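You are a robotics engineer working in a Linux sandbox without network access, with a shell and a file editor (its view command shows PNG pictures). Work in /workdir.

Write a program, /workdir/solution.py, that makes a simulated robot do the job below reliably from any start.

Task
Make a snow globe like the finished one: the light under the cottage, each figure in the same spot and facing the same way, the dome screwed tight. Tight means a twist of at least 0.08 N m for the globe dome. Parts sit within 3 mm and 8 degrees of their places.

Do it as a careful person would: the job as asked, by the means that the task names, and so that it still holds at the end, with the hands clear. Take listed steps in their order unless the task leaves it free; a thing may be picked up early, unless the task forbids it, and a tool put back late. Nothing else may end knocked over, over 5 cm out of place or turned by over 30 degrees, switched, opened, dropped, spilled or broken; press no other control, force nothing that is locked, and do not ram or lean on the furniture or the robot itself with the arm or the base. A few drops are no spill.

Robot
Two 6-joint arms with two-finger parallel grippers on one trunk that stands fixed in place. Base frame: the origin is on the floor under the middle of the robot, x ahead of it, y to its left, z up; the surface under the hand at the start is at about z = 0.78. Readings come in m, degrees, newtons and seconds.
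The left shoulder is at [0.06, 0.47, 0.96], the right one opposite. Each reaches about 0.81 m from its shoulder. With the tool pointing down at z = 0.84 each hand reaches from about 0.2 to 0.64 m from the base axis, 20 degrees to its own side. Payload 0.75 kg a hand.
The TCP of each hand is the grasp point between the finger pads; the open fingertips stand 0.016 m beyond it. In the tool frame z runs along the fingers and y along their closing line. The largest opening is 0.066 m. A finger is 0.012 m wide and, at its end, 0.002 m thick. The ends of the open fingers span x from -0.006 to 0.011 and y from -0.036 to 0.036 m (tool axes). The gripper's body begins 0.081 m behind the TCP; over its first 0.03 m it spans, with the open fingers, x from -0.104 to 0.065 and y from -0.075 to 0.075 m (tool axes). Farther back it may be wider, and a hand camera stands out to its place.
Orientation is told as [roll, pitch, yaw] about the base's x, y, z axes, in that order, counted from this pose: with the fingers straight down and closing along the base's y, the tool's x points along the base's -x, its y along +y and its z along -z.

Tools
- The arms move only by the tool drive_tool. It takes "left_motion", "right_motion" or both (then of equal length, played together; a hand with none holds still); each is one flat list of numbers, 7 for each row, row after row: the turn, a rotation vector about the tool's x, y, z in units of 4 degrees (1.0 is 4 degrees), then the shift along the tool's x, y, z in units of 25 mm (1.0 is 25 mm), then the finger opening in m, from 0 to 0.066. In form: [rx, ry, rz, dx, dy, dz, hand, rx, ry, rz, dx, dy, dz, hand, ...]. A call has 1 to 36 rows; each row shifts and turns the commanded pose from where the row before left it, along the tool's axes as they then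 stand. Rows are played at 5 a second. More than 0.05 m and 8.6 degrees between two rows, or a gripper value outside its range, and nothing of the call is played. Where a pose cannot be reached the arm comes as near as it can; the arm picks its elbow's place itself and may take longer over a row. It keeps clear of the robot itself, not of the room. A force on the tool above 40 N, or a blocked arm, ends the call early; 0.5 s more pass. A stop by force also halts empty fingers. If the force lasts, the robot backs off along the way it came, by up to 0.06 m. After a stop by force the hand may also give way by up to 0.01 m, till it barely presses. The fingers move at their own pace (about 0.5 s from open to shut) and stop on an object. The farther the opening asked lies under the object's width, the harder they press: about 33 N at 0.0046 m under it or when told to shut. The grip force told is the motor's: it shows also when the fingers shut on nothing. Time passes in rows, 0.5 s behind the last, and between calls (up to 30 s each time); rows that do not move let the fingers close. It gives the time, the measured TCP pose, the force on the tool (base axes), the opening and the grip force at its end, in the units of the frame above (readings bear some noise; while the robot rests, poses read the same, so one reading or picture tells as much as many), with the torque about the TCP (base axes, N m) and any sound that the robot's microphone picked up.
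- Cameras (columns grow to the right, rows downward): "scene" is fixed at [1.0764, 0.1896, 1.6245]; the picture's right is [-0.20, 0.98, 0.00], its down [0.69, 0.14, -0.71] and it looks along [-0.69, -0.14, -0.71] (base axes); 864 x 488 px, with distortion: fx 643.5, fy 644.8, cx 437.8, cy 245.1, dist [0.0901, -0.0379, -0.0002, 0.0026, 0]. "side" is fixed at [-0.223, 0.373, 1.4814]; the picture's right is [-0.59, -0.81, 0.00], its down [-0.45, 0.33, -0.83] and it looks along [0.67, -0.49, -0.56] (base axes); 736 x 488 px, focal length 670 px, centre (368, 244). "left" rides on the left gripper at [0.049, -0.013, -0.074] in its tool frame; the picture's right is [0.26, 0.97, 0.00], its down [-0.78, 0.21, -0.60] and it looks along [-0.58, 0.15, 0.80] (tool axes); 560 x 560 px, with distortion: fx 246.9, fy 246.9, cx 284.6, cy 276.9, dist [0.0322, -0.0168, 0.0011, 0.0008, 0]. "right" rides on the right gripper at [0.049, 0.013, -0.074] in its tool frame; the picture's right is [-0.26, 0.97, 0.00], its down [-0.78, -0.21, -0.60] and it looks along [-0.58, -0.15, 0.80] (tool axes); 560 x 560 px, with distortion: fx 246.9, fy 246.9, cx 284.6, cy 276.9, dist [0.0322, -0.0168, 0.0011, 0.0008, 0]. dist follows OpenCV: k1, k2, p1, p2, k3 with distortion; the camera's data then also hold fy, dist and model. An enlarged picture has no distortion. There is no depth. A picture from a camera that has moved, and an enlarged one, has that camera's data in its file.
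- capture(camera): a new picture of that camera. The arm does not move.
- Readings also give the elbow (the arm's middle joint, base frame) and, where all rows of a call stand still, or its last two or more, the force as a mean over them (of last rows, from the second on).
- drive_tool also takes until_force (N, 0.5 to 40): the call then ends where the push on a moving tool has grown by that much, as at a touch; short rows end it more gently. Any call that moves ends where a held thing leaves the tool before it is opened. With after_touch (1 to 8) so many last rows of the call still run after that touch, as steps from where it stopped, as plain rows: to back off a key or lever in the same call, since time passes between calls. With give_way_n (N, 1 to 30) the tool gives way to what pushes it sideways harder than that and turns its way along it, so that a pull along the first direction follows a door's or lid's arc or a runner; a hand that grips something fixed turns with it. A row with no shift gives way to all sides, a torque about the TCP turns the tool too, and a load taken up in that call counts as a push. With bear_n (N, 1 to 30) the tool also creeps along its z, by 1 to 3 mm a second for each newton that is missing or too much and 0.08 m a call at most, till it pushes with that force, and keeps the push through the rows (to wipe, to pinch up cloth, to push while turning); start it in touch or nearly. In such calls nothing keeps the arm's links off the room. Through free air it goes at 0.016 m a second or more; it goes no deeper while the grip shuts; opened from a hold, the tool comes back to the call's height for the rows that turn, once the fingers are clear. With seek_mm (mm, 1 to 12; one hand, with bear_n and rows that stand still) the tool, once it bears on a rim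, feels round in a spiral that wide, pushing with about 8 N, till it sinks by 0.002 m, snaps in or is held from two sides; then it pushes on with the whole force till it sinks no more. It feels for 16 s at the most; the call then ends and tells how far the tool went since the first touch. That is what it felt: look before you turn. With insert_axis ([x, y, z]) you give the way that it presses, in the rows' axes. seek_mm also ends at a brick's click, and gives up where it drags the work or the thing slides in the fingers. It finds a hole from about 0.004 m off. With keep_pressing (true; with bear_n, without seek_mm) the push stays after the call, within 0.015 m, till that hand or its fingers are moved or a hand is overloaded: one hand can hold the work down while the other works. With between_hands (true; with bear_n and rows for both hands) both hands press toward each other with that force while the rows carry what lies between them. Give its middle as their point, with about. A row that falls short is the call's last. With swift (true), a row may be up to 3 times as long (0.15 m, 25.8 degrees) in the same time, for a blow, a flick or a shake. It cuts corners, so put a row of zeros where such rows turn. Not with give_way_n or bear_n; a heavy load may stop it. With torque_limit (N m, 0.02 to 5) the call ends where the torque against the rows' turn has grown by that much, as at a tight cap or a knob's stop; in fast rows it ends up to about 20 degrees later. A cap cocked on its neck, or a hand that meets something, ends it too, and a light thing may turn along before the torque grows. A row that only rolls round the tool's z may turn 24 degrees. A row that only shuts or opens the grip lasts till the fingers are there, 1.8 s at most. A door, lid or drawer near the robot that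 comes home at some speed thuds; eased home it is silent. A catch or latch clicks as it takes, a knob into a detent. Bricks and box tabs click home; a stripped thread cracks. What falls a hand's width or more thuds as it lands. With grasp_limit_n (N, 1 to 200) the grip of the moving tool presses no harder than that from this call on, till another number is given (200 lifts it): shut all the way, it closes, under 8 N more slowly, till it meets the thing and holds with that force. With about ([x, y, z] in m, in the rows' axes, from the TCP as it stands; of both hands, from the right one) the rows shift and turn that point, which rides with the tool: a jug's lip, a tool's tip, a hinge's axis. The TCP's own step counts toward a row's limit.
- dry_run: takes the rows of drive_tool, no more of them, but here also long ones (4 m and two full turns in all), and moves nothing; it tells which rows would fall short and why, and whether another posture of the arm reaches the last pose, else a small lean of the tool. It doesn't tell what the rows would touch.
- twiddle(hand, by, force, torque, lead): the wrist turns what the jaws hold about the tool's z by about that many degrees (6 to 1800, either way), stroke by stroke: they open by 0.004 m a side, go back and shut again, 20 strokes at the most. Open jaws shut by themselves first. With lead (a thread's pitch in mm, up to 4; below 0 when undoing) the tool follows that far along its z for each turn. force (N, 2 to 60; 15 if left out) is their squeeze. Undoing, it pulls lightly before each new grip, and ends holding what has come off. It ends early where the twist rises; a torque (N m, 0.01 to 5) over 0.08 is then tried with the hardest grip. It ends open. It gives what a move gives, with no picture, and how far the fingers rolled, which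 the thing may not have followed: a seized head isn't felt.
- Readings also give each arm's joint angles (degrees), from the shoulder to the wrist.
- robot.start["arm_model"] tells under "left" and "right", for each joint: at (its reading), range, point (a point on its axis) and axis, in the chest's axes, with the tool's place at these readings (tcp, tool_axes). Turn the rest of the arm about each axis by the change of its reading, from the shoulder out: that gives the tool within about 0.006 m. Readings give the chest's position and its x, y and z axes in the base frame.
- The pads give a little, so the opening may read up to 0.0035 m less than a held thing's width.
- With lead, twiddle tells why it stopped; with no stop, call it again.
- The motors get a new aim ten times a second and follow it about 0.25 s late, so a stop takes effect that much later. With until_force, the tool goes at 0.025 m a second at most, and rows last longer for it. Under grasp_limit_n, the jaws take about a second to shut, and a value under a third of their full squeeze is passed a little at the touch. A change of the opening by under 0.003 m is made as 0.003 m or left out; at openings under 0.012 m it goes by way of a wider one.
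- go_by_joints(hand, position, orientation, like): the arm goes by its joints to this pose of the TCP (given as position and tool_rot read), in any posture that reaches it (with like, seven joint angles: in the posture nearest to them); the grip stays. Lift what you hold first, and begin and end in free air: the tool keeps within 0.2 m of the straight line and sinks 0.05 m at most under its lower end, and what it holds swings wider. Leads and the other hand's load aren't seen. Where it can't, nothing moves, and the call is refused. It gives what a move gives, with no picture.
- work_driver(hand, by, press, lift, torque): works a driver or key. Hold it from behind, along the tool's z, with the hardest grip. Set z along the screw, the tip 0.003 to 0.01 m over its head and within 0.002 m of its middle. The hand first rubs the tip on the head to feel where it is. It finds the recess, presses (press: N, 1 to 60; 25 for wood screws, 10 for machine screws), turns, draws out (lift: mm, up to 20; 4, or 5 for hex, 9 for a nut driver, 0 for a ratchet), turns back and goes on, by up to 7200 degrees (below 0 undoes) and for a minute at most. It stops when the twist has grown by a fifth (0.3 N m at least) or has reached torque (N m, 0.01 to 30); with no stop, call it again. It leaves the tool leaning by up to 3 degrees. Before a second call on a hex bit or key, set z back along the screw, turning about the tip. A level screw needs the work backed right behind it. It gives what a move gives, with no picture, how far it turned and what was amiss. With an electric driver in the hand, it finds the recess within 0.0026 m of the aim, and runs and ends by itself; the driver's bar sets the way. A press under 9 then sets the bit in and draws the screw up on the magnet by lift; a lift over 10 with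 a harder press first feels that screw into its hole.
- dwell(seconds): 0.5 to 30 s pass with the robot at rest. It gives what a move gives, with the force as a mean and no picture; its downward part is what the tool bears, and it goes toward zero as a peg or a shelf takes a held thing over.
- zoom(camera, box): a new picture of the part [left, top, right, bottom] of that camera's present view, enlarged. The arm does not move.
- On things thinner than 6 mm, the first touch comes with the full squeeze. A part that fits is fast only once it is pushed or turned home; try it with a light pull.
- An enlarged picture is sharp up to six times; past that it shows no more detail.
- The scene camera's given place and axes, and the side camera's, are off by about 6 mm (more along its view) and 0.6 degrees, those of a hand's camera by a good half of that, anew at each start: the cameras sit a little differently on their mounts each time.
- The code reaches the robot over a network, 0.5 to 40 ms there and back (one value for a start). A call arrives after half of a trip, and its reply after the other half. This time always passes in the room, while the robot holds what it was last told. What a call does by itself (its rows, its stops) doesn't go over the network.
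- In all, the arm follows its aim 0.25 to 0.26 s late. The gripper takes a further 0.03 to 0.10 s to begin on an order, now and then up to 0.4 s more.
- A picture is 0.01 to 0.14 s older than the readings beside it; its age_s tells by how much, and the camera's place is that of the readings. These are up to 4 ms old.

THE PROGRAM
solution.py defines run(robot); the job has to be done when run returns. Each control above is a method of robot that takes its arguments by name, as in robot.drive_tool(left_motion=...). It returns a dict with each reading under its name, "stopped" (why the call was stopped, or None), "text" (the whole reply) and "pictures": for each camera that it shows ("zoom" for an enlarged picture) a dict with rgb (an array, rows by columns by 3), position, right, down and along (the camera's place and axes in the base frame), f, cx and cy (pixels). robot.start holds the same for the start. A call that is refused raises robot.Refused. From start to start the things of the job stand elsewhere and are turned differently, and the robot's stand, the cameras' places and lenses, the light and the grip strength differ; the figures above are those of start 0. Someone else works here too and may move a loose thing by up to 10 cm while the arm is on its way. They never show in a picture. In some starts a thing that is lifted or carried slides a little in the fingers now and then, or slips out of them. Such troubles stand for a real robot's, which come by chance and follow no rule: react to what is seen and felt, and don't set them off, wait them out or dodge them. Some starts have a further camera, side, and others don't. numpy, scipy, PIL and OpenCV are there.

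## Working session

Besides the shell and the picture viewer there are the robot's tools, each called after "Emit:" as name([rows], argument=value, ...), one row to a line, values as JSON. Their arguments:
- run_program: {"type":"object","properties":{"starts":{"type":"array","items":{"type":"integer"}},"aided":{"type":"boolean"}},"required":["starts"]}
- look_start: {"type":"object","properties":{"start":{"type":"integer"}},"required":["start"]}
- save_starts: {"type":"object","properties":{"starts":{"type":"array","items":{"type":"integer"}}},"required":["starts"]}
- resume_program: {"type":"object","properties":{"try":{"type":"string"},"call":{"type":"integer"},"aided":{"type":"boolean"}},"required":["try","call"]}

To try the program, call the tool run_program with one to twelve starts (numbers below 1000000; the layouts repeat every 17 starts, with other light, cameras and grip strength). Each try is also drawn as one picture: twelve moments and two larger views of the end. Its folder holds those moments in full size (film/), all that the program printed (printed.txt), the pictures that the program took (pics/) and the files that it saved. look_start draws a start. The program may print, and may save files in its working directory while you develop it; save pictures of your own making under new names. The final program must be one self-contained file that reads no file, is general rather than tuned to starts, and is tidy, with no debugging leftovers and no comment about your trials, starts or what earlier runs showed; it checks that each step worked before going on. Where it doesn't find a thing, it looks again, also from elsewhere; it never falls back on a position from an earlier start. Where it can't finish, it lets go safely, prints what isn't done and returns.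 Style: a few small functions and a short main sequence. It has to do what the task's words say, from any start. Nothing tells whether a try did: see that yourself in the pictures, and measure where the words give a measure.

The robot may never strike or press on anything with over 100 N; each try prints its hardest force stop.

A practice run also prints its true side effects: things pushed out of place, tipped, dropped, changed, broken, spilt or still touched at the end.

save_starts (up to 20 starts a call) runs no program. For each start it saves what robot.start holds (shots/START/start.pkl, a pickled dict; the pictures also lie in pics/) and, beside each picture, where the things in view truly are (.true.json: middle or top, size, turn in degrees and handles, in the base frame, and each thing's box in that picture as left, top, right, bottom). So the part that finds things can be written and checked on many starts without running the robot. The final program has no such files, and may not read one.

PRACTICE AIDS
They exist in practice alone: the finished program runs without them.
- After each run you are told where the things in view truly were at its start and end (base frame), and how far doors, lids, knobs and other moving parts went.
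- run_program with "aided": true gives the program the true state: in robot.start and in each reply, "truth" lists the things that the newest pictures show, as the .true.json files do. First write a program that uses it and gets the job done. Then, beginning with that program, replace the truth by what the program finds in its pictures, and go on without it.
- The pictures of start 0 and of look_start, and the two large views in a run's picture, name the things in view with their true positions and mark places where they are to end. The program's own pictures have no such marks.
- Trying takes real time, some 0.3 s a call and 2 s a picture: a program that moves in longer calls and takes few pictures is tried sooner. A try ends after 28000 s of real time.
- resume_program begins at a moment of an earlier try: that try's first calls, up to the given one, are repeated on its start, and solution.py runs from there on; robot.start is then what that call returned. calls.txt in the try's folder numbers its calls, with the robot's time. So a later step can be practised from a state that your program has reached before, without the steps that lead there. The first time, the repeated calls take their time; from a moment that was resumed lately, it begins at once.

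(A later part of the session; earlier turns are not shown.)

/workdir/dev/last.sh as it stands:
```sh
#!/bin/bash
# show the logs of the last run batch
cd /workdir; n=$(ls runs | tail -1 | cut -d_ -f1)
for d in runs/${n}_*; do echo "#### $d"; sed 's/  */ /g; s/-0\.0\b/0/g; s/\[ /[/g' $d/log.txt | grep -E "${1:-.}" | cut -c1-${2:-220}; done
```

```bash
/workdir/dev/last.sh | sed 's/ shift \[[^]]*\]//' | tail -n +10
```

```text
 50 v5 plinth 0.76 held 0.42 moved 1.4,0.2 rel [-5.0 0.3 86.8] tilt [0.5 -0.2] Fz -3.0 miss [0.4 0.4 -0.3] then [159.1 59.8 111.5]
 53 v6 plinth 0.74 held 0.39 moved 0.4,0.1 rel [0.9 0 44.8] tilt [0.4 -0.5] Fz 5.6 miss [-0.6 -0.9 -1.2] then [0.0 0.0 0.0]
 56 v7 plinth 0.81 held 0.57 moved 0.7,0.4 rel [-0.8 0.6 12.6] tilt [0.3 -0.1] Fz 4.9 miss [0.9 1.1 0.1] then [0.0 0.0 0.0]
 63 v8 plinth 0.80 held 0.48 moved 0.7,1.1 rel [0.6 1.0 1.4] tilt [0.2 -0.9] Fz 5.8 miss [-0.1 0.5 0.5] then [0.6 -1.6 -8.9]
 69 before letting go TRUE rel [0.2 1.0 0] yaw -48 tilt 0 pl [0.428, -0.128] -92.0
 69 after TRUE rel [-0.7 -1.0 0] yaw -47 tilt 0 pl [0.429, -0.128] -92.0
 71 == cottage right lean [10.0 10.0] w 0.038 from [0.356, -0.009, 0.796] to seat 0.1s
 74 v9 cottage 0.94 [0.0 0.0 -1.2 -1.1 0.3 0.6]
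 79 v10 cottage 0.83 [0.0 0.0 0.5 0.4 -0.2 -0.3]
 83 gap 37.1 F 18.5 miss [-0.2 -0.6 -0.2] trim [0.2 -0.2 -1.1]
 95 v11 plinth 0.78 held 0.86 moved 3.2,1.5 rel [-2.3 -1.3 83.7] tilt [0.2 -1.7] yaw -0.3 Fz -5.0 miss [-0.2 -0.6 -0.2] then [93.7 -118.7 103.6]
 98 v12 plinth 0.70 held 0.85 moved 0.4,0.2 rel [-0.9 -0.7 45.8] tilt [0.3 0] yaw -0.1 Fz 5.7 miss [-0.6 1.1 0.0] then [0.0 0.0 0.0]
 103 v13 plinth 0.65 held 0.87 moved 0.5,0.3 rel [-1.2 0.1 9.7] tilt [0.1 0] yaw 0.5 Fz 5.4 miss [-0.1 0.9 -0.5] then [0.0 0.0 0.0]
 114 v14 plinth 0.66 held 0.82 moved 0.2,0.3 rel [0.2 0.2 0.8] tilt [0.2 0.2] yaw 0.1 Fz 5.8 miss [-1.2 1.2 -3.5] then [1.6 -1.6 -2.2]
 121 before letting go TRUE rel [0.2 0.0 1.5] yaw 1 tilt 1 pl [0.429, -0.128] -92.0
 121 after TRUE rel [0.2 0.0 -0.5] yaw 0 tilt 0 pl [0.429, -0.128] -92.0
 124 == deer right lean [10.0 10.0] w 0.008 from [0.282, 0.047, 0.786] to seat 0.1s
 128 v15 deer 0.15 [0.0 0.0 0.0 0.0 0.0 0.0]
 128 PRINT the deer is not where it was
 133 == deer right lean [10.0 10.0] w 0.008 from [0.282, 0.047, 0.786] to seat 0.1s
 135 v16 deer 0.36 [1.9 15.5 -0.7 0.1 -1.1 -6.2]
 144 v17 deer 0.38 [0.0 0.0 0.2 -0.3 -0.6 -4.2]
 156 gap 7.9 F 18.3 miss [1.0 -0.7 -0.5] trim [0.4 2.7 2.0]
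 166 v18 plinth 0.64 held 0.42 moved 23.1,17.3 rel [22.1 -0.7 97.0] tilt [-16.4 -3.4] yaw -3.0 Fz 0.6 miss [1.0 -0.7 -0.5] then [116.8 -175.5 105.3]
 175 v19 plinth 0.64 held 0.52 moved 13.3,17.8 rel [-11.7 -0.1 38.2] tilt [16.9 -1.0] yaw 1.3 Fz 4.2 miss [0.2 0.3 0.0] then [0.0 0.0 0.0]
 184 v20 plinth 0.65 held 0.53 moved 4.1,15.1 rel [5.3 1.6 13.0] tilt [-14.7 -0.7] yaw 2.7 Fz 4.9 miss [1.2 -1.3 0.1] then [0.0 0.0 0.0]
 196 v21 plinth 0.65 held 0.53 moved 0.3,1.2 rel [-1.5 0.9 6.0] tilt [-0.9 0.2] yaw 0 Fz 11.4 miss [0.7 1.0 -0.2] then [0.5 -0.2 -5.7]
 203 before letting go TRUE rel [0.1 2.5 8.9] yaw -2 tilt 12 pl [0.429, -0.128] -92.0
 203 after TRUE rel [23.8 -16.7 -10.1] yaw 85 tilt 90 pl [0.429, -0.128] -92.0
 206 == small fir left lean [10.0 10.0] w 0.0218 from [0.419, 0.087, 0.78] to [0.28, -0.1, 0.78] 1.3s
 222 fingers [2.1 -1.2 -2.4] 0.58 [2.1 -1.3 -2.4] 0.61 [2.3 -0.9 -2.9] 0.67 rival 0.54
 222 v22 board 0.98 [0.0 0.0 0.2 0 0.0 -1.3]
 222 v23 board 0.99 [0.0 0.0 -0.1 0.0 0.0 -0.1]
 222 prepared left cam [-2.1 1.2 2.4] off [0 0.1 0.0 2.0 -0.4 0.2] sh [-6.6 -10.1 0.0]
 226 v24 small fir 0.68 [0.0 0.0 1.3 0.2 0.4 -0.1]
 232 v25 small fir 0.69 [0.0 0.0 -0.6 0.0 -0.2 0.2]
 235 gap 20.9 F 18.6 miss [-0.4 -0.3 0.1] trim [0.9 0.2 -0.2]
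 260 before letting go TRUE rel [-54.6 -161.7 -26.2] yaw -72 tilt 0 pl [0.429, -0.128] -92.0
 260 after TRUE rel [-53.6 -161.7 -26.2] yaw -72 tilt 0 pl [0.429, -0.128] -92.0
 263 == small fir right lean [10.0 10.0] w 0.0218 from [0.276, -0.105, 0.78] to seat 0.1s
 275 v26 small fir 0.73 [0.0 0.0 1.8 0.2 -0.2 -4.1]
 282 v27 small fir 0.58 [0.0 0.0 -1.5 -0.8 0 0.0]
 286 gap 20.5 F 18.6 miss [0.0 0.5 0.3] trim [-0.4 0.7 -3.0]
 299 v28 plinth 0.61 held 0.63 moved 2.6,0.5 rel [-2.7 3.2 89.0] tilt [-0.4 0.1] Fz -1.7 miss [0.0 0.5 0.3] then [161.3 -57.0 113.7]
 303 v29 plinth 0.54 held 0.59 moved 0.5,0.6 rel [-1.0 -0.3 45.0] tilt [-0.6 0.4] Fz 5.8 miss [-0.2 1.3 -0.3] then [0.0 0.0 0.0]
 306 v30 plinth 0.48 held 0.64 moved 0.3,0.4 rel [-0.5 -1.1 15.1] tilt [0.3 0.1] Fz 5.6 miss [-1.0 0.5 -0.5] then [0.0 0.0 0.0]
 311 v31 plinth 0.45 held 0.61 moved 0.6,0.3 rel [0.5 0 3.3] tilt [-0.1 0.3] Fz 6.3 miss [-0.5 -0.3 -0.3] then [0.3 -0.1 -8.4]
 318 before letting go TRUE rel [-0.3 0.3 -0.3] yaw 64 tilt 0 pl [0.429, -0.128] -92.0
 318 after TRUE rel [-0.3 0.3 -0.3] yaw 64 tilt 0 pl [0.428, -0.128] -92.0
 319 == lantern right lean [20.0 20.0] w 0.014 from [0.355, 0.097, 0.786] to seat 0.1s
 323 v32 lantern 0.47 [0.0 0.0 0.5 -0.2 -0.1 -3.1]
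 328 v33 lantern 0.44 [0.0 0.0 0.2 0.0 0.0 0.2]
 332 gap 12.6 F 17.4 miss [0.3 -0.6 -0.5] trim [0 0.4 -1.1]
 342 v34 plinth 0.57 held 0.65 moved 1.7,0.6 rel [-3.2 3.6 88.4] tilt [-0.8 0.8] Fz -0.7 miss [0.3 -0.6 -0.5] then [40.1 -245.1 106.6]
 346 v35 plinth 0.52 held 0.71 moved 0.4,0.4 rel [0.3 -0.4 46.9] tilt [0.3 0] Fz 5.1 miss [-0.4 0.5 2.0] then [0.0 0.0 0.0]
 349 v36 plinth 0.43 held 0.68 moved 0.6,0.4 rel [0.8 0.6 17.0] tilt [0.2 -0.7] Fz 5.9 miss [0.3 -0.5 1.5] then [0.0 0.0 0.0]
 360 v37 plinth 0.42 held 0.69 moved 0.8,1.2 rel [-2.8 4.9 8.9] tilt [-0.3 0.1] Fz 6.3 miss [0.0 -1.0 1.2] then [4.7 4.0 -4.4]
 365 v38 plinth 0.37 held 0.66 moved 1.1,4.3 rel [-0.3 0.4 5.7] tilt [-2.8 2.5] Fz 11.1 miss [0.2 -0.4 0.4] then [1.0 1.6 -7.1]
 373 before letting go TRUE rel [-5.1 5.6 2.7] yaw -4 tilt 17 pl [0.429, -0.128] -92.0
 373 after TRUE rel [-5.1 5.6 2.7] yaw -6 tilt 15 pl [0.428, -0.129] -92.0
 375 == tall fir left lean [40.0 40.0] w 0.0258 from [0.482, -0.025, 0.78] to seat 0.0s
 384 v39 tall fir 0.81 [0.0 0.0 0.5 -0.3 -0.9 -7.8]
 390 v40 tall fir 0.68 [0.0 0.0 -0.5 -0.2 -0.1 0.7]
 404 gap 24.5 F 18.6 miss [0.3 0.6 0.6] trim [2.2 -0.8 5.3]
 413 v41 plinth 0.58 held 0.58 moved 1.4,0.5 rel [-1.0 -2.3 82.4] tilt [0.7 0.7] Fz -2.2 miss [0.3 0.6 0.6] then [-45.4 -68.6 109.0]
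 417 v42 plinth 0.48 held 0.58 moved 0.5,0.9 rel [0.7 0.8 46.6] tilt [-0.5 0.6] Fz 5.2 miss [0.6 0 1.2] then [0.0 0.0 0.0]
 420 v43 plinth 0.43 held 0.61 moved 0.5,0.5 rel [0.0 0.2 16.9] tilt [-0.3 0.5] Fz 5.9 miss [0.1 0.2 1.4] then [0.0 0.0 0.0]
 424 v44 plinth 0.43 held 0.61 moved 1.0,3.5 rel [1.6 1.0 8.6] tilt [2.8 -0.2] Fz 4.2 miss [0.1 0.6 0.3] then [0.7 -3.1 -3.7]
 436 v45 plinth 0.41 held 0.60 moved 0.7,2.4 rel [1.8 3.6 9.7] tilt [2.0 -0.7] Fz 3.6 miss [-0.7 0.3 0.2] then [3.3 -1.4 -2.7]
 450 v46 plinth 0.40 held 0.57 moved 0.3,0.4 rel [0.0 -0.3 5.4] tilt [0 0.7] Fz 5.5 miss [1.3 -0.8 2.6] then [-1.8 0.8 -9.4]
 456 before letting go TRUE rel [0.8 0.4 0.7] yaw -9 tilt 1 pl [0.428, -0.129] -91.0
 456 after TRUE rel [-0.2 0.4 -0.3] yaw -9 tilt 0 pl [0.428, -0.129] -91.0
 459 == dome right lean [10.0 10.0] w 0.0262 from [0.396, -0.314, 0.78] to seat 0.1s
 468 v47 dome 0.49 [0.0 0.0 1.2 -0.3 0.2 -0.2]
 473 v48 dome 0.47 [0.0 0.0 -0.3 -0.1 0.1 0.0]
 477 gap 24.5 F 18.8 miss [0.9 0.3 0.0] trim [-0.2 0.5 -3.6]
 489 v49 plinth 0.57 held 0.72 moved 2.2,0.1 rel [-1.8 -4.1 89.2] tilt [-0.3 0.4] Fz 6.3 miss [0.9 0.3 0.0] then [29.9 187.1 114.1]
 494 v50 plinth 0.48 held 0.65 moved 0.5,0.1 rel [0.6 -0.6 44.1] tilt [-0.4 0.1] Fz 6.0 miss [0.5 -0.2 -1.4] then [0.0 0.0 0.0]
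 497 v51 plinth 0.43 held 0.56 moved 2.0,1.0 rel [0.5 -1.3 19.4] tilt [-0.8 1.4] Fz 8.3 miss [0.2 0.3 1.2] then [0.0 0.0 0.0]
 507 v52 plinth 0.27 held 0.42 moved 7.0,3.0 rel [4.5 -3.0 17.4] tilt [-1.8 2.1] Fz 20.3 miss [1.3 -0.9 0.1] then [-0.1 0.2 -1.0]
 519 v53 plinth 0.27 held 0.33 moved 8.2,7.1 rel [2.4 3.2 10.8] tilt [-4.1 4.1] Fz 21.4 miss [2.4 -0.5 2.8] then [0.3 -0.4 -0.4]
 530 v54 plinth 0.25 [0.0 0.0 0.0 0 0 0]
 530 PRINT the plinth is not where it was
 556 before letting go TRUE rel [15.5 -145.8 -25.5] yaw 166 tilt 0 pl [0.428, -0.128] -91.0
 556 after TRUE rel [16.5 -145.7 -25.5] yaw 166 tilt 0 pl [0.428, -0.128] -91.0
 558 == dome right lean [10.0 10.0] w 0.0262 from [0.282, -0.142, 0.78] to seat 0.1s
 563 v55 dome 0.48 [0.0 0.0 0.3 -0.5 0.1 4.8]
 569 v56 dome 0.46 [0.0 0.0 0.1 0 0 0.9]
 572 gap 24.8 F 18.0 miss [-0.2 -0.5 -0.7] trim [0.5 -0.2 -3.8]
 578 !! stopped in row 6 (right hand): the held thing left the tool; the commanded pose is now the measured one
 578 PRINT the right arm was stopped: stopped in row 6 (right hand): the held thing left the tool; the commanded pose is now the measured one
 583 == dome right lean [10.0 10.0] w 0.0262 from [0.271, -0.128, 0.78] to seat 0.1s
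 588 v57 dome 0.54 [0.0 0.0 0.4 -0.3 0.4 7.9]
 597 v58 dome 0.46 [0.0 0.0 -0.3 0.0 0.1 0.2]
 602 gap 24.8 F 18.1 miss [-0.1 0.3 -0.1] trim [0.1 0.3 -1.0]
 613 v59 plinth 0.55 held 0.65 moved 0.5,0.4 rel [-0.4 1.7 87.5] tilt [-0.3 -0.1] Fz 5.9 miss [-0.1 0.3 -0.1] then [157.6 -1.5 110.2]
 621 v60 plinth 0.57 held 0.65 moved 0.3,0.1 rel [-0.8 -0.8 44.4] tilt [-1.1 -0.2] Fz 4.9 miss [-0.1 0.8 -2.0] then [0.0 0.0 0.0]
 626 v61 plinth 0.39 held 0.56 moved 0.3,0.1 rel [-0.5 0.2 18.1] tilt [1.0 0.3] Fz 5.8 miss [0.6 -0.1 1.0] then [0.0 0.0 0.0]
 630 v62 plinth 0.41 held 0.47 moved 1.8,0.9 rel [0.2 -0.2 6.8] tilt [0.2 -0.6] Fz 3.9 miss [0.4 0.3 0.5] then [-0.1 0.6 -7.1]
 635 before letting go TRUE rel [0 0 6.5] yaw 113 tilt 0 pl [0.428, -0.128] -91.0
 635 after TRUE rel [0 0 6.5] yaw 113 tilt 0 pl [0.428, -0.128] -91.0
 642 END
```

```bash
cd /workdir && ls src dev && wc -l src/*.py && cat src/a_geom.py src/b_view.py
```

```text
dev:
__pycache__
build.py
cam0.py
col.pkl
collect.py
core.py
data.py
dv.py
ex.py
harness.py
kin.pkl
last.sh
lib0.py
m1.png
m2.png
m3.png
mont.py
shapes0.py
t1.py
t10.py
t11.py
t12.py
t13.py
t14.py
t2.py
t3.py
t4.py
t5.py
t6.py
t7.py
t8.py
t9.py
truth.txt
v.png

src:
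a_geom.py
b_view.py
c_kin.py
d_arm.py
e_plan.py
f_bench.py
g_skills.py
h_main.py
  186 src/a_geom.py
  172 src/b_view.py
   32 src/c_kin.py
  142 src/d_arm.py
  147 src/e_plan.py
   45 src/f_bench.py
  149 src/g_skills.py
   37 src/h_main.py
  910 total
import collections
import itertools

import cv2
import numpy as np
from scipy.spatial import ConvexHull
from scipy.spatial.transform import Rotation

MM, TABLE = 0.001, 0.78
X, Y, Z = np.eye(3)
inv = np.linalg.inv
norm = np.linalg.norm


# ---------------------------------------------------------------- poses (4 x 4 matrices)

def pose(p=(0, 0, 0), R=np.eye(3)):
    T = np.eye(4)
    T[:3, :3], T[:3, 3] = R, p
    return T


def turn(axis, degrees):
    return pose(R=cv2.Rodrigues(np.radians(degrees) * np.asarray(axis, float))[0])


def raised(T, height):
    return pose(height * Z) @ T


def rotvec(T):
    return Rotation.from_matrix(T[:3, :3]).as_rotvec()


def place(T, points):
    return points @ T[:3, :3].T + T[:3, 3]


def unit(v):
    return v / (norm(v, axis=-1, keepdims=True) + 1e-12)


def nudged(T, step):
    """T shifted by step[:3] and turned about its own origin by step[3:], in outer axes."""
    return pose(T[:3, 3] + step[:3], cv2.Rodrigues(np.array(step[3:], float))[0] @ T[:3, :3])


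def step_to(A, B):
    return np.r_[B[:3, 3] - A[:3, 3], rotvec(B @ inv(A))]


def angle(a, b):
    return np.degrees(np.arccos(np.clip(unit(a) @ unit(b), -1, 1)))


def heading(v):
    return np.degrees(np.arctan2(v[1], v[0]))


# ---------------------------------------------------------------- shapes

class Shape:
    """A body made of convex pieces (colour, corners in mm), with points along its edges."""

    def __init__(self, *pieces, spacing=0.8):
        self.pieces, self.planes, rows = pieces, [], []
        for k, (_, corners) in enumerate(pieces):
            hull = ConvexHull(np.array(corners, float) * MM)
            faces = hull.equations
            self.planes.append(faces[np.unique(faces.round(5), axis=0, return_index=True)[1]])
            for i, c in itertools.product(range(len(faces)), range(3)):
                j = hull.neighbors[i, c]
                if j > i and faces[i, :3] @ faces[j, :3] < 0.99999:
                    a, b = hull.points[np.delete(hull.simplices[i], c)]
                    n = max(1, round(norm(b - a) / (spacing * MM)))
                    rows += [[*(a + (b - a) * (s + 0.5) / n), *unit(b - a), *faces[i, :3], *faces[j, :3], k]
                             for s in range(n)]
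        rows = np.array(rows)
        colours = np.array([colour for colour, _ in pieces])[rows[:, 12].astype(int)]
        seam = np.zeros(len(rows), bool)
        for (colour, _), planes in zip(pieces, self.planes):
            for one, other in (rows[:, 6:9], rows[:, 9:12]), (rows[:, 9:12], rows[:, 6:9]):
                seam |= (colours == colour) & (depth(planes, rows[:, :3] + (0.4 * one - 0.1 * other) * MM) < 0)
        self.points, self.along, self.left, self.right = np.split(rows[~seam, :12], 4, axis=1)
        self.colours = colours[~seam]
        self.corners = np.vstack([corners for _, corners in pieces]) * MM
        self.middle = (self.corners.min(0) + self.corners.max(0)) / 2
        self.radius = norm(self.corners - self.middle, axis=1).max()

    def hides(self, eye, points):
        """Which of the points (own frame) cannot be seen from the eye."""
        hidden = np.zeros(len(points), bool)
        for planes in self.planes:
            start = planes[:, :3] @ eye + planes[:, 3] + 0.03 * MM
            rate = (points - eye) @ planes[:, :3].T
            at = -start / np.where(abs(rate) < 1e-12, 1e-12, rate)
            hidden |= np.where(rate < 0, at, 0).max(1) < np.where(rate >= 0, at, 1).min(1).clip(max=1)
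        return hidden

    def outline(self, T, eye, others=()):
        """The visible edges at pose T: points, outward and lengthwise directions, colours, and which are creases."""
        own_eye = place(inv(T), eye)
        ray = self.points - own_eye
        a, b = (ray * self.left).sum(1), (ray * self.right).sum(1)
        crease = (a < 0) & (b < 0) & ((self.left * self.right).sum(1) < 0.75)
        keep = np.flatnonzero((a * b < 0) | crease)
        keep = keep[~self.hides(own_eye, self.points[keep])]
        for shape, U in others:
            keep = keep[~shape.hides(place(inv(U), eye), place(inv(U) @ T, self.points[keep]))]
        out = unit(np.cross(self.along[keep], ray[keep]))
        out *= np.sign((out * (self.left + self.right)[keep]).sum(1) + 1e-9)[:, None]
        return (place(T, self.points[keep]), out @ T[:3, :3].T, self.along[keep] @ T[:3, :3].T,
                self.colours[keep], crease[keep])


def depth(planes, points):
    """Roughly how far the points lie outside a convex piece (below 0: inside)."""
    return (points @ planes[:, :3].T + planes[:, 3]).max(-1)


def lathe(*rings, at=(0, 0), sides=36):
    a = np.linspace(0, 2 * np.pi, sides, endpoint=False)
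    return np.vstack([np.c_[at[0] + r * np.cos(a), at[1] + r * np.sin(a), z + 0 * a] for r, z in rings])


def hoop(inner, outer, height, sides=48):
    corners = lathe((inner, 0), (inner, height), (outer, 0), (outer, height), sides=sides).reshape(4, sides, 3)
    return [corners[:, [k - 1, k]].reshape(-1, 3) for k in range(sides)]


def box(xs, ys, zs):
    return np.array(list(itertools.product(xs, ys, zs)))


def slab(half, *xz):
    return np.array([(x, y, z) for x, z in xz for y in (-half, half)])


def fir(*tiers):
    return Shape(("tan", lathe((3.2, 0), (4, 0.8), (4, 9.5))), ("tan", lathe((8, 9.5), (8, 19.5))),
                 *[("green", lathe((r, z), (r, z + 3), (top_r, top_z))) for r, z, top_r, top_z in tiers])


FINGER = np.array([[16, 0, 9.3, 0, 1.85], [-25, -14.5, 17.7, 3.9, 19.3], [-75, -22, 34, 3, 32]])  # z, x span, y span


def fingers(gap, stages=2):
    """The two fingers in the tool's frame; with one stage, only their well-known outer ends."""
    cuts = [[box((a, b), side * (gap / MM / 2 + np.array([c, d])), [z]) for z, a, b, c, d in FINGER] for side in (-1, 1)]
    return Shape(*[("black", np.vstack(cut[k:k + 2])) for cut in cuts for k in range(stages)], spacing=stages ** 4)


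DEER_SIDE = [
    [(-11.4, 13.3), (-8.4, 13.3), (-7.7, 24.3), (-10.5, 24.3)], [(-6.4, 13.3), (-3.6, 13.3), (-4.1, 24.3), (-6.7, 24.3)],
    [(1.2, 13.3), (4.1, 13.3), (4.3, 24.3), (1.6, 24.3)], [(6.5, 13.3), (9.3, 13.3), (8.3, 24.3), (5.5, 24.3)],
    [(-10.5, 24.1), (8.3, 24.3), (9.5, 28.8), (8.8, 31.1), (4.6, 33.2), (-7.7, 32.8), (-10.7, 30.3), (-11.3, 27.8)],
    [(4.6, 33.2), (7.3, 39.6), (10.3, 40), (10.7, 35.6), (8.8, 31.1)],
    [(10.3, 40), (14.7, 38.8), (15.5, 36.9), (14.2, 35.1), (10.7, 35.6)],
    [(3.8, 46.5), (4.9, 47.1), (8.7, 40.8), (7.3, 39.6)], [(11.1, 46.6), (12.3, 46.1), (10.3, 40), (8.7, 40.8)],
    [(-14, 32.7), (-13, 33.9), (-9.4, 31.8), (-11, 29.8)]]
SHAPES = {
    "light": Shape(("white", lathe((7.2, 0), (8, 0.8), (8, 16))), ("yellow", lathe((4, 16), (4, 21), (2, 24)))),
    "cottage": Shape(("red", box((-18, 18), (-14, 14), (0, 26))),
                     ("white", np.vstack([box((-19, 19), (-16, 16), (26, 26.4)), box((-19, 19), [0], [41])]))),
    "tall fir": fir((12.9, 19.5, 7.05, 38.17), (10.57, 38.17, 4.56, 56.83), (7.69, 56.83, 0.7, 75.5)),
    "small fir": fir((10.91, 19.5, 5.95, 30.83), (8.93, 30.83, 3.87, 42.17), (6.55, 42.17, 0.6, 53.5)),
    "lantern": Shape(("black", lathe((3.2, 0), (4, 0.8), (4, 9.5))), ("black", lathe((7, 9.5), (7, 17.5), (3, 20.5))),
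                     ("black", lathe((3, 20.5), (3, 48.5))), ("yellow", lathe((6, 48.5), (6, 57.5))),
                     ("black", lathe((7, 57.5), (7, 59.5), (1, 65.5)))),
    "deer": Shape(("brown", box((-7, 7), (-4, 4), (0, 9.5))), ("brown", box((-13, 13), (-4, 4), (9.5, 13.4))),
                  *[("brown", slab(4, *corners)) for corners in DEER_SIDE]),
    "board": Shape(("wood", box((-85, 85), (-62.5, 62.5), (0, 16))), spacing=3),
    "dome": Shape(*[("gold", arc) for arc in hoop(55.6, 60, 11.2)],
                  ("gold", lathe((13.1, 123.4), (13.1, 137.3), (7, 141))), spacing=2),
    "plinth": Shape(("red", lathe((66, 0), (66, 5), sides=72)), ("red", lathe((63, 5), (63, 10), (61, 25), sides=72)),
                    ("white", lathe((54.05, 35.9), (54.05, 36), sides=72)),
                    *[("hole", lathe((4.25, 36), (4.25, 36.02), at=at, sides=24)) for at in ((-36, 8), (36, 8), (22, -30))],
                    ("hole", box((-21.25, -6.75), (-32.25, -23.75), (36, 36.02))),
                    ("white", box((-18.4, 18.4), (7.6, 36.4), (36, 36.02))), spacing=1.5),
}
SEATS = {  # where each part's foot belongs in the plinth's frame, as in the finished globe
    "light": (0, 22, 25), "cottage": (0, 22, 32), "tall fir": (-36, 8, 26.5), "small fir": (36, 8, 26.5),
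    "deer": (-14, -28, 26.5), "lantern": (22, -30, 26.5), "dome": (0, 0, 25)}
SHAPES["sample"] = Shape(*SHAPES["plinth"].pieces[:2], spacing=2,
                         *[(colour, np.add(corners, SEATS[name])) for name in ("dome", "cottage", "tall fir", "small fir")
                           for colour, corners in SHAPES[name].pieces if colour != "tan"])


# ---------------------------------------------------------------- pictures and pose fitting

TINTS = {  # ln(red / green), ln(blue / green), how far each may be off, and the range of brightness
    "white": (0, 0, 0.08, 0.1, 110, 999), "black": (0, 0, 0.12, 0.16, 1, 95), "hole": (0, 0, 9, 9, 1, 170),
    "red": (0.95, -0.03, 0.55, 0.2, 25, 999), "green": (-0.45, -0.35, 0.25, 0.25, 25, 999),
    "yellow": (0.12, -0.72, 0.16, 0.33, 80, 999), "gold": (0.15, -0.6, 0.16, 0.35, 45, 999),
    "tan": (0.13, -0.26, 0.12, 0.15, 45, 999),
    "brown": (0.32, -0.36, 0.24, 0.3, 20, 165), "wood": (0.19, -0.28, 0.12, 0.16, 55, 999)}


class View:
    """One picture with its camera, whose pose is `frame`."""

    def __init__(self, picture):
        self.rgb = cv2.GaussianBlur(np.asarray(picture["rgb"], np.float32), (0, 0), 0.7)
        self.frame = pose(picture["position"], np.c_[picture["right"], picture["down"], picture["along"]])
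        self.f = np.array([picture["f"], picture.get("fy", picture["f"])])
        self.centre = np.array([picture["cx"], picture["cy"]])
        self.k1, self.k2 = picture.get("dist", (0, 0))[:2]
        self.size = np.array(self.rgb.shape[1::-1])
        self.tints = {}

    @property
    def eye(self):
        return self.frame[:3, 3]

    def pixels(self, points):
        p = place(inv(self.frame), points)
        xy = p[..., :2] / p[..., 2:].clip(0.005)
        r = (xy[..., :1] ** 2 + xy[..., 1:] ** 2).clip(max=3)
        return self.centre + self.f * xy * (1 + self.k1 * r + self.k2 * r * r)

    def pixel_size(self, point):
        return max((point - self.eye) @ self.frame[:3, 2], 0.02) / self.f[0]

    def shows(self, points, margin=2):
        uv = self.pixels(points)
        return ((uv > margin) & (uv < self.size - 1 - margin)).all(-1)

    def sample(self, image, points, border=cv2.BORDER_CONSTANT):
        """The image's values at a two-dimensional array of points in space."""
        uv = self.pixels(points).astype(np.float32) - 0.5
        return cv2.remap(image, uv[..., 0], uv[..., 1], cv2.INTER_LINEAR, borderMode=border)

    def tint(self, colour):
        """How well each pixel suits the colour, from 0 to 1."""
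        if colour not in self.tints:
            u, v, du, dv, dark, bright = TINTS[colour]
            r, g, b = np.log(self.rgb + 8).transpose(2, 0, 1)
            light = self.rgb.max(2) + 1
            miss = ((r - g - u) / du) ** 2 + ((b - g - v) / dv) ** 2
            self.tints[colour] = 1 / (1 + miss ** 3 + (dark / light) ** 8 + (light / bright) ** 8)
        return self.tints[colour]


def enlarged(robot, camera, view, points, margin):
    """A new picture of the part of the camera's view that holds the points, with a margin (m) round them."""
    uv = view.pixels(points).clip(0, view.size)
    span = np.ptp(uv, axis=0) + 2 * margin / view.pixel_size(points.mean(0))
    half = view.size * np.clip((span / view.size).max(), 1 / 6, 1) / 2
    centre = ((uv.min(0) + uv.max(0)) / 2).clip(half, view.size - half)
    return robot.zoom(camera=camera, box=np.r_[centre - half, centre + half].round().tolist())["pictures"]["zoom"]


def grid(reach, step, a=X, b=Y):
    s = np.arange(-round(reach / step), round(reach / step) + 1) * step
    return (s[:, None, None] * a + s[:, None] * b).reshape(-1, 3)


def match(view, shape, poses, shifts, grain, others=()):
    """Of all the poses, each shifted in all the ways, the one whose outline best parts its colours from the rest."""
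    best = 0.0, poses[0]
    for T in poses:
        points, out, _, colours, crease = shape.outline(T, view.eye, others)
        score, total = np.zeros(len(shifts)), 1e-9
        for colour in set(colours[~crease]):
            k = np.flatnonzero((colours == colour) & ~crease)
            weight, k = len(k) ** 0.5, k[::len(k) // 40 + 1]
            inner, outer = (view.sample(view.tint(colour), points[k] + s * out[k] + shifts[:, None]) for s in (-grain, grain))
            score, total = score + weight * (inner * (1 - 0.8 * outer)).mean(1), total + weight
        if score.max() / total > best[0]:
            best = score.max() / total, pose(shifts[score.argmax()]) @ T
    return best


def edge_candidates(view, outline, reach):
    """For each outline point, offsets (m) of the picture's edges across it, and how well each suits."""
    points, out, along, colours, crease = outline
    pixel = view.pixel_size(points.mean(0))
    n = int(np.clip(reach / pixel, 4, 80)) + 3
    offsets = np.arange(-n, n + 1) * pixel
    across = points[:, None] + out[:, None] * offsets[:, None]
    rgb = np.mean([view.sample(view.rgb, across + s * pixel * along[:, None], cv2.BORDER_REPLICATE) for s in (-1.5, 0, 1.5)], 0)
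    slope = norm(rgb[:, 2:] - rgb[:, :-2], axis=2) / np.sqrt(rgb[:, 1:-1].mean(2) + 20)
    before, mid, after = slope[:, 1:-3], slope[:, 2:-2], slope[:, 3:-1]
    shift = 0.5 * (before - after) / np.minimum(before - 2 * mid + after, -1e-6)
    sharp = (mid - 0.5 * (slope[:, :-4] + slope[:, 4:])).clip(0) * ((mid > before) & (mid >= after))
    tint = np.zeros(across.shape[:2])
    for colour in set(colours):
        tint[colours == colour] = view.sample(view.tint(colour), across[colours == colour])
    inner, outer = tint[:, :-6], tint[:, 6:]
    suits = np.where(crease[:, None], np.maximum(inner, outer), inner * (1 - 0.3 * outer))
    return offsets[3:-3] + pixel * shift.clip(-0.5, 0.5), sharp ** 2 / (sharp ** 2 + 0.3 ** 2) * (0.1 + 0.9 * suits), pixel


def refine(view, shape, T, spread, reach=2 * MM, others=()):
    """Fit the shape's pose to the picture's edges. `spread` is how far T may be off (mm x 3, degrees x 3).
    Gives the pose and the share of its outline that was found."""
    start, share = T, 0.0
    prior = np.diag((np.array(spread) * np.r_[MM, MM, MM, np.radians([1, 1, 1])]) ** -2.0)
    for width in reach * np.array([1, 0.6, 0.3, 0.12, 0.05]):
        outline = shape.outline(T, view.eye, others)
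        outline = [a[view.shows(outline[0])] for a in outline]
        points, out, crease = outline[0], outline[1], outline[4]
        if (~crease).sum() < 12:
            return start, 0.0
        offsets, weight, pixel = edge_candidates(view, outline, 2 * width)
        J = np.c_[out, np.cross(points - T[:3, 3], out)]
        step, drift = np.zeros(6), step_to(start, T)
        for sigma in np.maximum(width * np.linspace(0.7, 0.35, 6), 0.8 * pixel):
            w = weight * np.exp(-0.5 * ((offsets - (J @ step)[:, None]) / sigma) ** 2)
            w /= (w.sum(1, keepdims=True) + 0.15) * (sigma + 0.1 * MM) ** 2 * len(points) / 100
            step = np.linalg.solve(J.T @ (J * w.sum(1)[:, None]) + prior, J.T @ (w * offsets).sum(1) - prior @ drift)
        T = nudged(T, step)
        near = abs(offsets - (J @ step)[:, None]) < pixel + 0.15 * MM
        share = (weight * near).max(1)[~crease].mean()
    return T, share


# ---------------------------------------------------------------- finding things

Kind = collections.namedtuple("Kind", "colour grain yaws lying")
KINDS = {  # telling colour, search step, yaws to try, and how else it may lie (turns about its x and y)
    "sample": Kind("red", 3 * MM, range(0, 360, 30), []),
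    "plinth": Kind("white", 2.5 * MM, range(0, 360, 6), []),
    "dome": Kind("gold", 2.5 * MM, [0], []),
    "board": Kind("wood", 3 * MM, range(0, 180, 6), []),
    "cottage": Kind("red", 1.5 * MM, range(0, 180, 10), [(137.4, 0), (85.6, 0), (0, 87.8)]),
    "tall fir": Kind("green", 1.5 * MM, [0], [(0, 97.1)]),
    "small fir": Kind("green", 1.5 * MM, [0], [(0, 99.9)]),
    "lantern": Kind("yellow", 1.2 * MM, [0], [(0, 90)]),
    "deer": Kind("brown", 1.2 * MM, range(0, 360, 10), [(90, 0), (-90, 0)]),
    "light": Kind("yellow", 1.2 * MM, [0], [(0, 90)])}


def resting(name, xy, level, lying=(0, 0), yaw=0):
    """The pose of a thing that rests at this level with its middle over xy."""
    T = turn(Z, yaw) @ turn(X, lying[0]) @ turn(Y, lying[1])
    corners = place(T, SHAPES[name].corners)
    return pose([*(xy - place(T, SHAPES[name].middle)[:2]), level - corners[:, 2].min()]) @ T


def spun(name, T, degrees):
    """The thing's pose turned about the upright through its middle."""
    middle = place(T, SHAPES[name].middle)
    return pose(middle) @ turn(Z, degrees) @ pose(-middle) @ T


def blobs(view, name, spots, level):
    """Those of the spots (rows by columns by 3) where the thing's telling colour gathers, the strongest first."""
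    shape, colour = SHAPES[name], KINDS[name].colour
    patch = shape.points[shape.colours == colour]
    if name == "dome":
        patch = patch[patch[:, 2] > 0.1]
    spots = spots + Z * (level + patch[:, 2].mean())
    sigma = 0.7 * patch.std(0).mean() / view.pixel_size(spots[view.shows(spots)].reshape(-1, 3).mean(0))
    tint = view.tint(colour)
    heat = view.sample(cv2.GaussianBlur(tint, (0, 0), sigma) - 0.7 * cv2.GaussianBlur(tint, (0, 0), 3 * sigma), spots)
    peaks = (heat == cv2.dilate(heat, np.ones((7, 7)))) & (heat > 0.03)
    return spots[peaks][np.argsort(-heat[peaks]), :2]
```

```bash
cd /workdir && cat src/c_kin.py src/d_arm.py
```

```text
# ---------------------------------------------------------------- arm kinematics

UPPER, FOREARM, HAND, WIDEST = 0.3059, 0.3, 0.2, 0.066
DOWN = np.diag([-1.0, 1, -1, 1])
ALONG_HAND = pose(R=[[0, 0, 1], [0, 1, 0], [-1, 0, 0]])


def forward(shoulder, q):
    """The tool's pose for the angles (degrees) of waist, upper arm, elbow, forearm roll, wrist and hand roll."""
    return (pose(shoulder) @ turn(Z, q[0]) @ turn(Y, q[1]) @ pose(X * UPPER) @ turn(Y, q[2]) @ pose(X * FOREARM)
            @ turn(X, q[3]) @ turn(Y, q[4]) @ turn(X, q[5]) @ pose(X * HAND) @ ALONG_HAND)


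def inverse(shoulder, T):
    """The joint angles for one or many tool poses, and the wrist's distance from the shoulder."""
    wrist = T[..., :3, 3] - HAND * T[..., :3, 2] - shoulder
    span = norm(wrist, axis=-1)
    waist = np.arctan2(wrist[..., 1], wrist[..., 0])
    elbow = np.arccos(((span ** 2 - UPPER ** 2 - FOREARM ** 2) / (2 * UPPER * FOREARM)).clip(-1, 1))
    upper = -np.arcsin(wrist[..., 2] / span) - np.arctan2(FOREARM * np.sin(elbow), UPPER + FOREARM * np.cos(elbow))
    fore = Rotation.from_euler("ZY", np.stack([waist, upper + elbow], -1)).as_matrix()
    W = np.swapaxes(fore, -1, -2) @ T[..., :3, :3] @ ALONG_HAND[:3, :3].T
    q = [waist, upper, elbow, np.arctan2(W[..., 1, 0], -W[..., 2, 0]), np.arccos(W[..., 0, 0].clip(-1, 1)),
         np.arctan2(W[..., 0, 1], W[..., 0, 2])]
    return np.degrees(np.stack(q, -1)), span


def tool_pose(position, yaw, lean=0.0):
    """Fingers down, turned by yaw and leaning forward (away from the camera's side) by lean."""
    return pose(position) @ turn(Z, yaw) @ turn(Y, -lean) @ DOWN


# ---------------------------------------------------------------- one arm

class Trouble(Exception):
    """A step did not work out."""


LAG = np.array([[-0.12, -1.6, -0.7, -0.25, -0.4, -0.2],     # command minus reading of a joint that turns down
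                [0.12, 0.6, 0.45, 0.2, 0.25, 0.2]])          # and of one that turns up, in degrees


class Arm:
    """Steers one arm by its joints, making up for their friction and for the errors of their readings."""

    def __init__(self, robot, side):
        self.robot, self.side = robot, side
        chest = pose(robot.start["chest position"], np.transpose(robot.start["chest axes"]))
        self.base = place(chest, np.array(robot.start["arm_model"][side]["point"][1]))
        self.shoulder = self.base.copy()                        # where it is in the scene camera's reckoning
        self.offsets = np.zeros(6)                              # true minus read joint angles
        self.doubt = np.diag([1.0, 0.7, 0.7, 2.5, 2.0, 1.5]) ** 2
        self.camera_shift = np.zeros(3)                         # true minus given place, in tool axes
        self.way = np.zeros(6, int)
        self.trim = np.zeros(3)                                 # how far beyond a pose it has to aim
        self.opening = WIDEST
        self.load, self.held = None, None                       # the part in the fingers and its pose in the tool's frame
        self.ready = False
        self.note(robot.start)
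        self.aim = self.read.copy()
        self.lens = View(robot.start["pictures"][side])
        self.mount = inv(self.tool) @ self.lens.frame

    def note(self, reply):
        R = Rotation.from_euler("xyz", reply[self.side + "_tool_rot"], degrees=True).as_matrix()
        self.read = inverse(self.base, pose(reply[self.side + "_position"], R) @ DOWN)[0]
        self.gap = reply[self.side + "_grip_width"]
        self.reply = reply

    @property
    def joints(self):
        return self.read + self.offsets

    @property
    def tool(self):
        return forward(self.shoulder, self.joints)

    def screens(self):
        """What the hand hides from its camera."""
        return [(fingers(self.gap), self.tool)] + ([(SHAPES[self.load], self.tool @ self.held)] if self.load else [])

    def play(self, aims, pace=1.0, **options):
        """Lead the command through these joint angles; a stop by the robot raises Trouble."""
        rows = []
        for aim in aims:
            line = [forward(self.shoulder, q) for q in np.linspace(self.aim, aim, 9)]
            steps = np.array([step_to(a, b) for a, b in zip(line, line[1:])])
            count = 8 * max(norm(steps[:, :3], axis=1).max() / 0.04, norm(steps[:, 3:], axis=1).max() / 0.14) / pace
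            line = [forward(self.shoulder, q) for q in np.linspace(self.aim, aim, int(count) + 2)]
            for step in (inv(a) @ b for a, b in zip(line, line[1:])):
                rows.append([*np.degrees(rotvec(step)) / 4, *step[:3, 3] / 0.025, self.opening])
            self.aim = np.array(aim)
        for first in range(0, len(rows), 36):
            motion = {self.side + "_motion": np.ravel(rows[first:first + 36]).tolist()}
            self.note(self.robot.drive_tool(**motion, **options))
            if self.reply["stopped"]:
                self.aim = self.read.copy()
                raise Trouble(f"the {self.side} arm was stopped: {self.reply['stopped']}")

    def follow(self, path, pace=1.0):
        """Go through true joint angles, taking up each joint's friction before it turns."""
        aims, here = [], self.read
        for there in np.array(path) - self.offsets:
            self.way = np.where(abs(there - here) > 0.03, there > here, self.way).astype(int)
            lag = LAG[self.way, range(6)]
            if abs(here + lag - (aims or [self.aim])[-1]).max() > 0.2:
                aims.append(here + lag)
            aims.append(there + lag)
            here = there
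        self.play(aims + aims[-1:], pace)

    def glide(self, *stops, pace=0.4):
        """Go through these poses in straight lines."""
        path, start = [], self.tool
        for T in stops:
            T = pose(self.trim) @ T
            step = step_to(start, T)
            shares = np.linspace(0, 1, int(norm(step[:3]) / 0.02) + 2)[1:]
            path += [inverse(self.shoulder, nudged(start, s * step))[0] for s in shares]
            start = T
        self.follow(path, pace)

    def alight(self, T, within, tries=5, hop=6 * MM):
        """Come down to a pose in free air, again and again until the tool rests near enough to it."""
        for _ in range(tries):
            self.glide(raised(T, hop), T, pace=0.15)
            miss = (T - self.tool)[:3, 3]
            self.trim = (self.trim + 0.6 * miss).clip(-6 * MM, 6 * MM)
            if norm(miss * [1, 1, 0.6]) < within:
                return

    def grip(self, opening, **options):
        self.opening = float(np.clip(opening, 0, WIDEST))
        self.play([self.aim] * 3, **options)

    def relax(self):
        """Stop pushing in any direction."""
        self.play([self.read + LAG.mean(0)])

    def look(self, points, margin):
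        """A picture from the hand's camera, enlarged round the points."""
        camera = self.tool @ pose(self.camera_shift)
        self.lens.frame = camera @ self.mount
        view = View(enlarged(self.robot, self.side, self.lens, points, margin))
        view.frame = camera @ inv(forward(self.base, self.read)) @ view.frame
        return view

    def find_fingers(self):
        """Learn where the camera truly sits from how it sees the fingers."""
        shots, fits = [], []
        for opening in (0.042, 0.054, WIDEST):
            self.grip(opening)
            view = self.look(self.tool[None, :3, 3], 0.055)
            view.frame = inv(self.tool) @ view.frame
            shots.append((view, fingers(self.gap, 1)))
        spread, (right, down, along) = (4, 4, 4, 0.3, 0.3, 0.3), view.frame[:3, :3].T
        for shot, distance in itertools.product(shots, np.arange(-10, 11, 2.5) * MM):
            T = match(*shot, [pose(distance * along)], grid(12 * MM, MM, right, down), MM)[1]
            fits.append(refine(*shot, T, spread, 2 * MM))
        best = max(fits, key=lambda fit: fit[1])[0]
        self.camera_shift -= np.median([refine(*shot, best, spread, MM)[0][:3, 3] for shot in shots], 0)

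    def calibrate(self, T):
        """Learn the joints' offsets from a thing, seen at pose T, that truly stands level on the table."""
        own = inv(self.tool) @ T
        miss = lambda q: (forward(self.shoulder, q) @ own)[[0, 1, 2], [2, 2, 3]] - [0, 0, TABLE]
        H = np.array([miss(self.joints + 0.1 * e) - miss(self.joints) for e in np.eye(6)]).T / 0.1
        self.doubt += 0.1 ** 2 * np.eye(6)
        gain = self.doubt @ H.T @ inv(H @ self.doubt @ H.T + np.diag([0.005, 0.005, 0.5 * MM]) ** 2)
        self.offsets -= gain @ miss(self.joints)
        self.doubt -= gain @ H @ self.doubt
        return self.tool @ own
```

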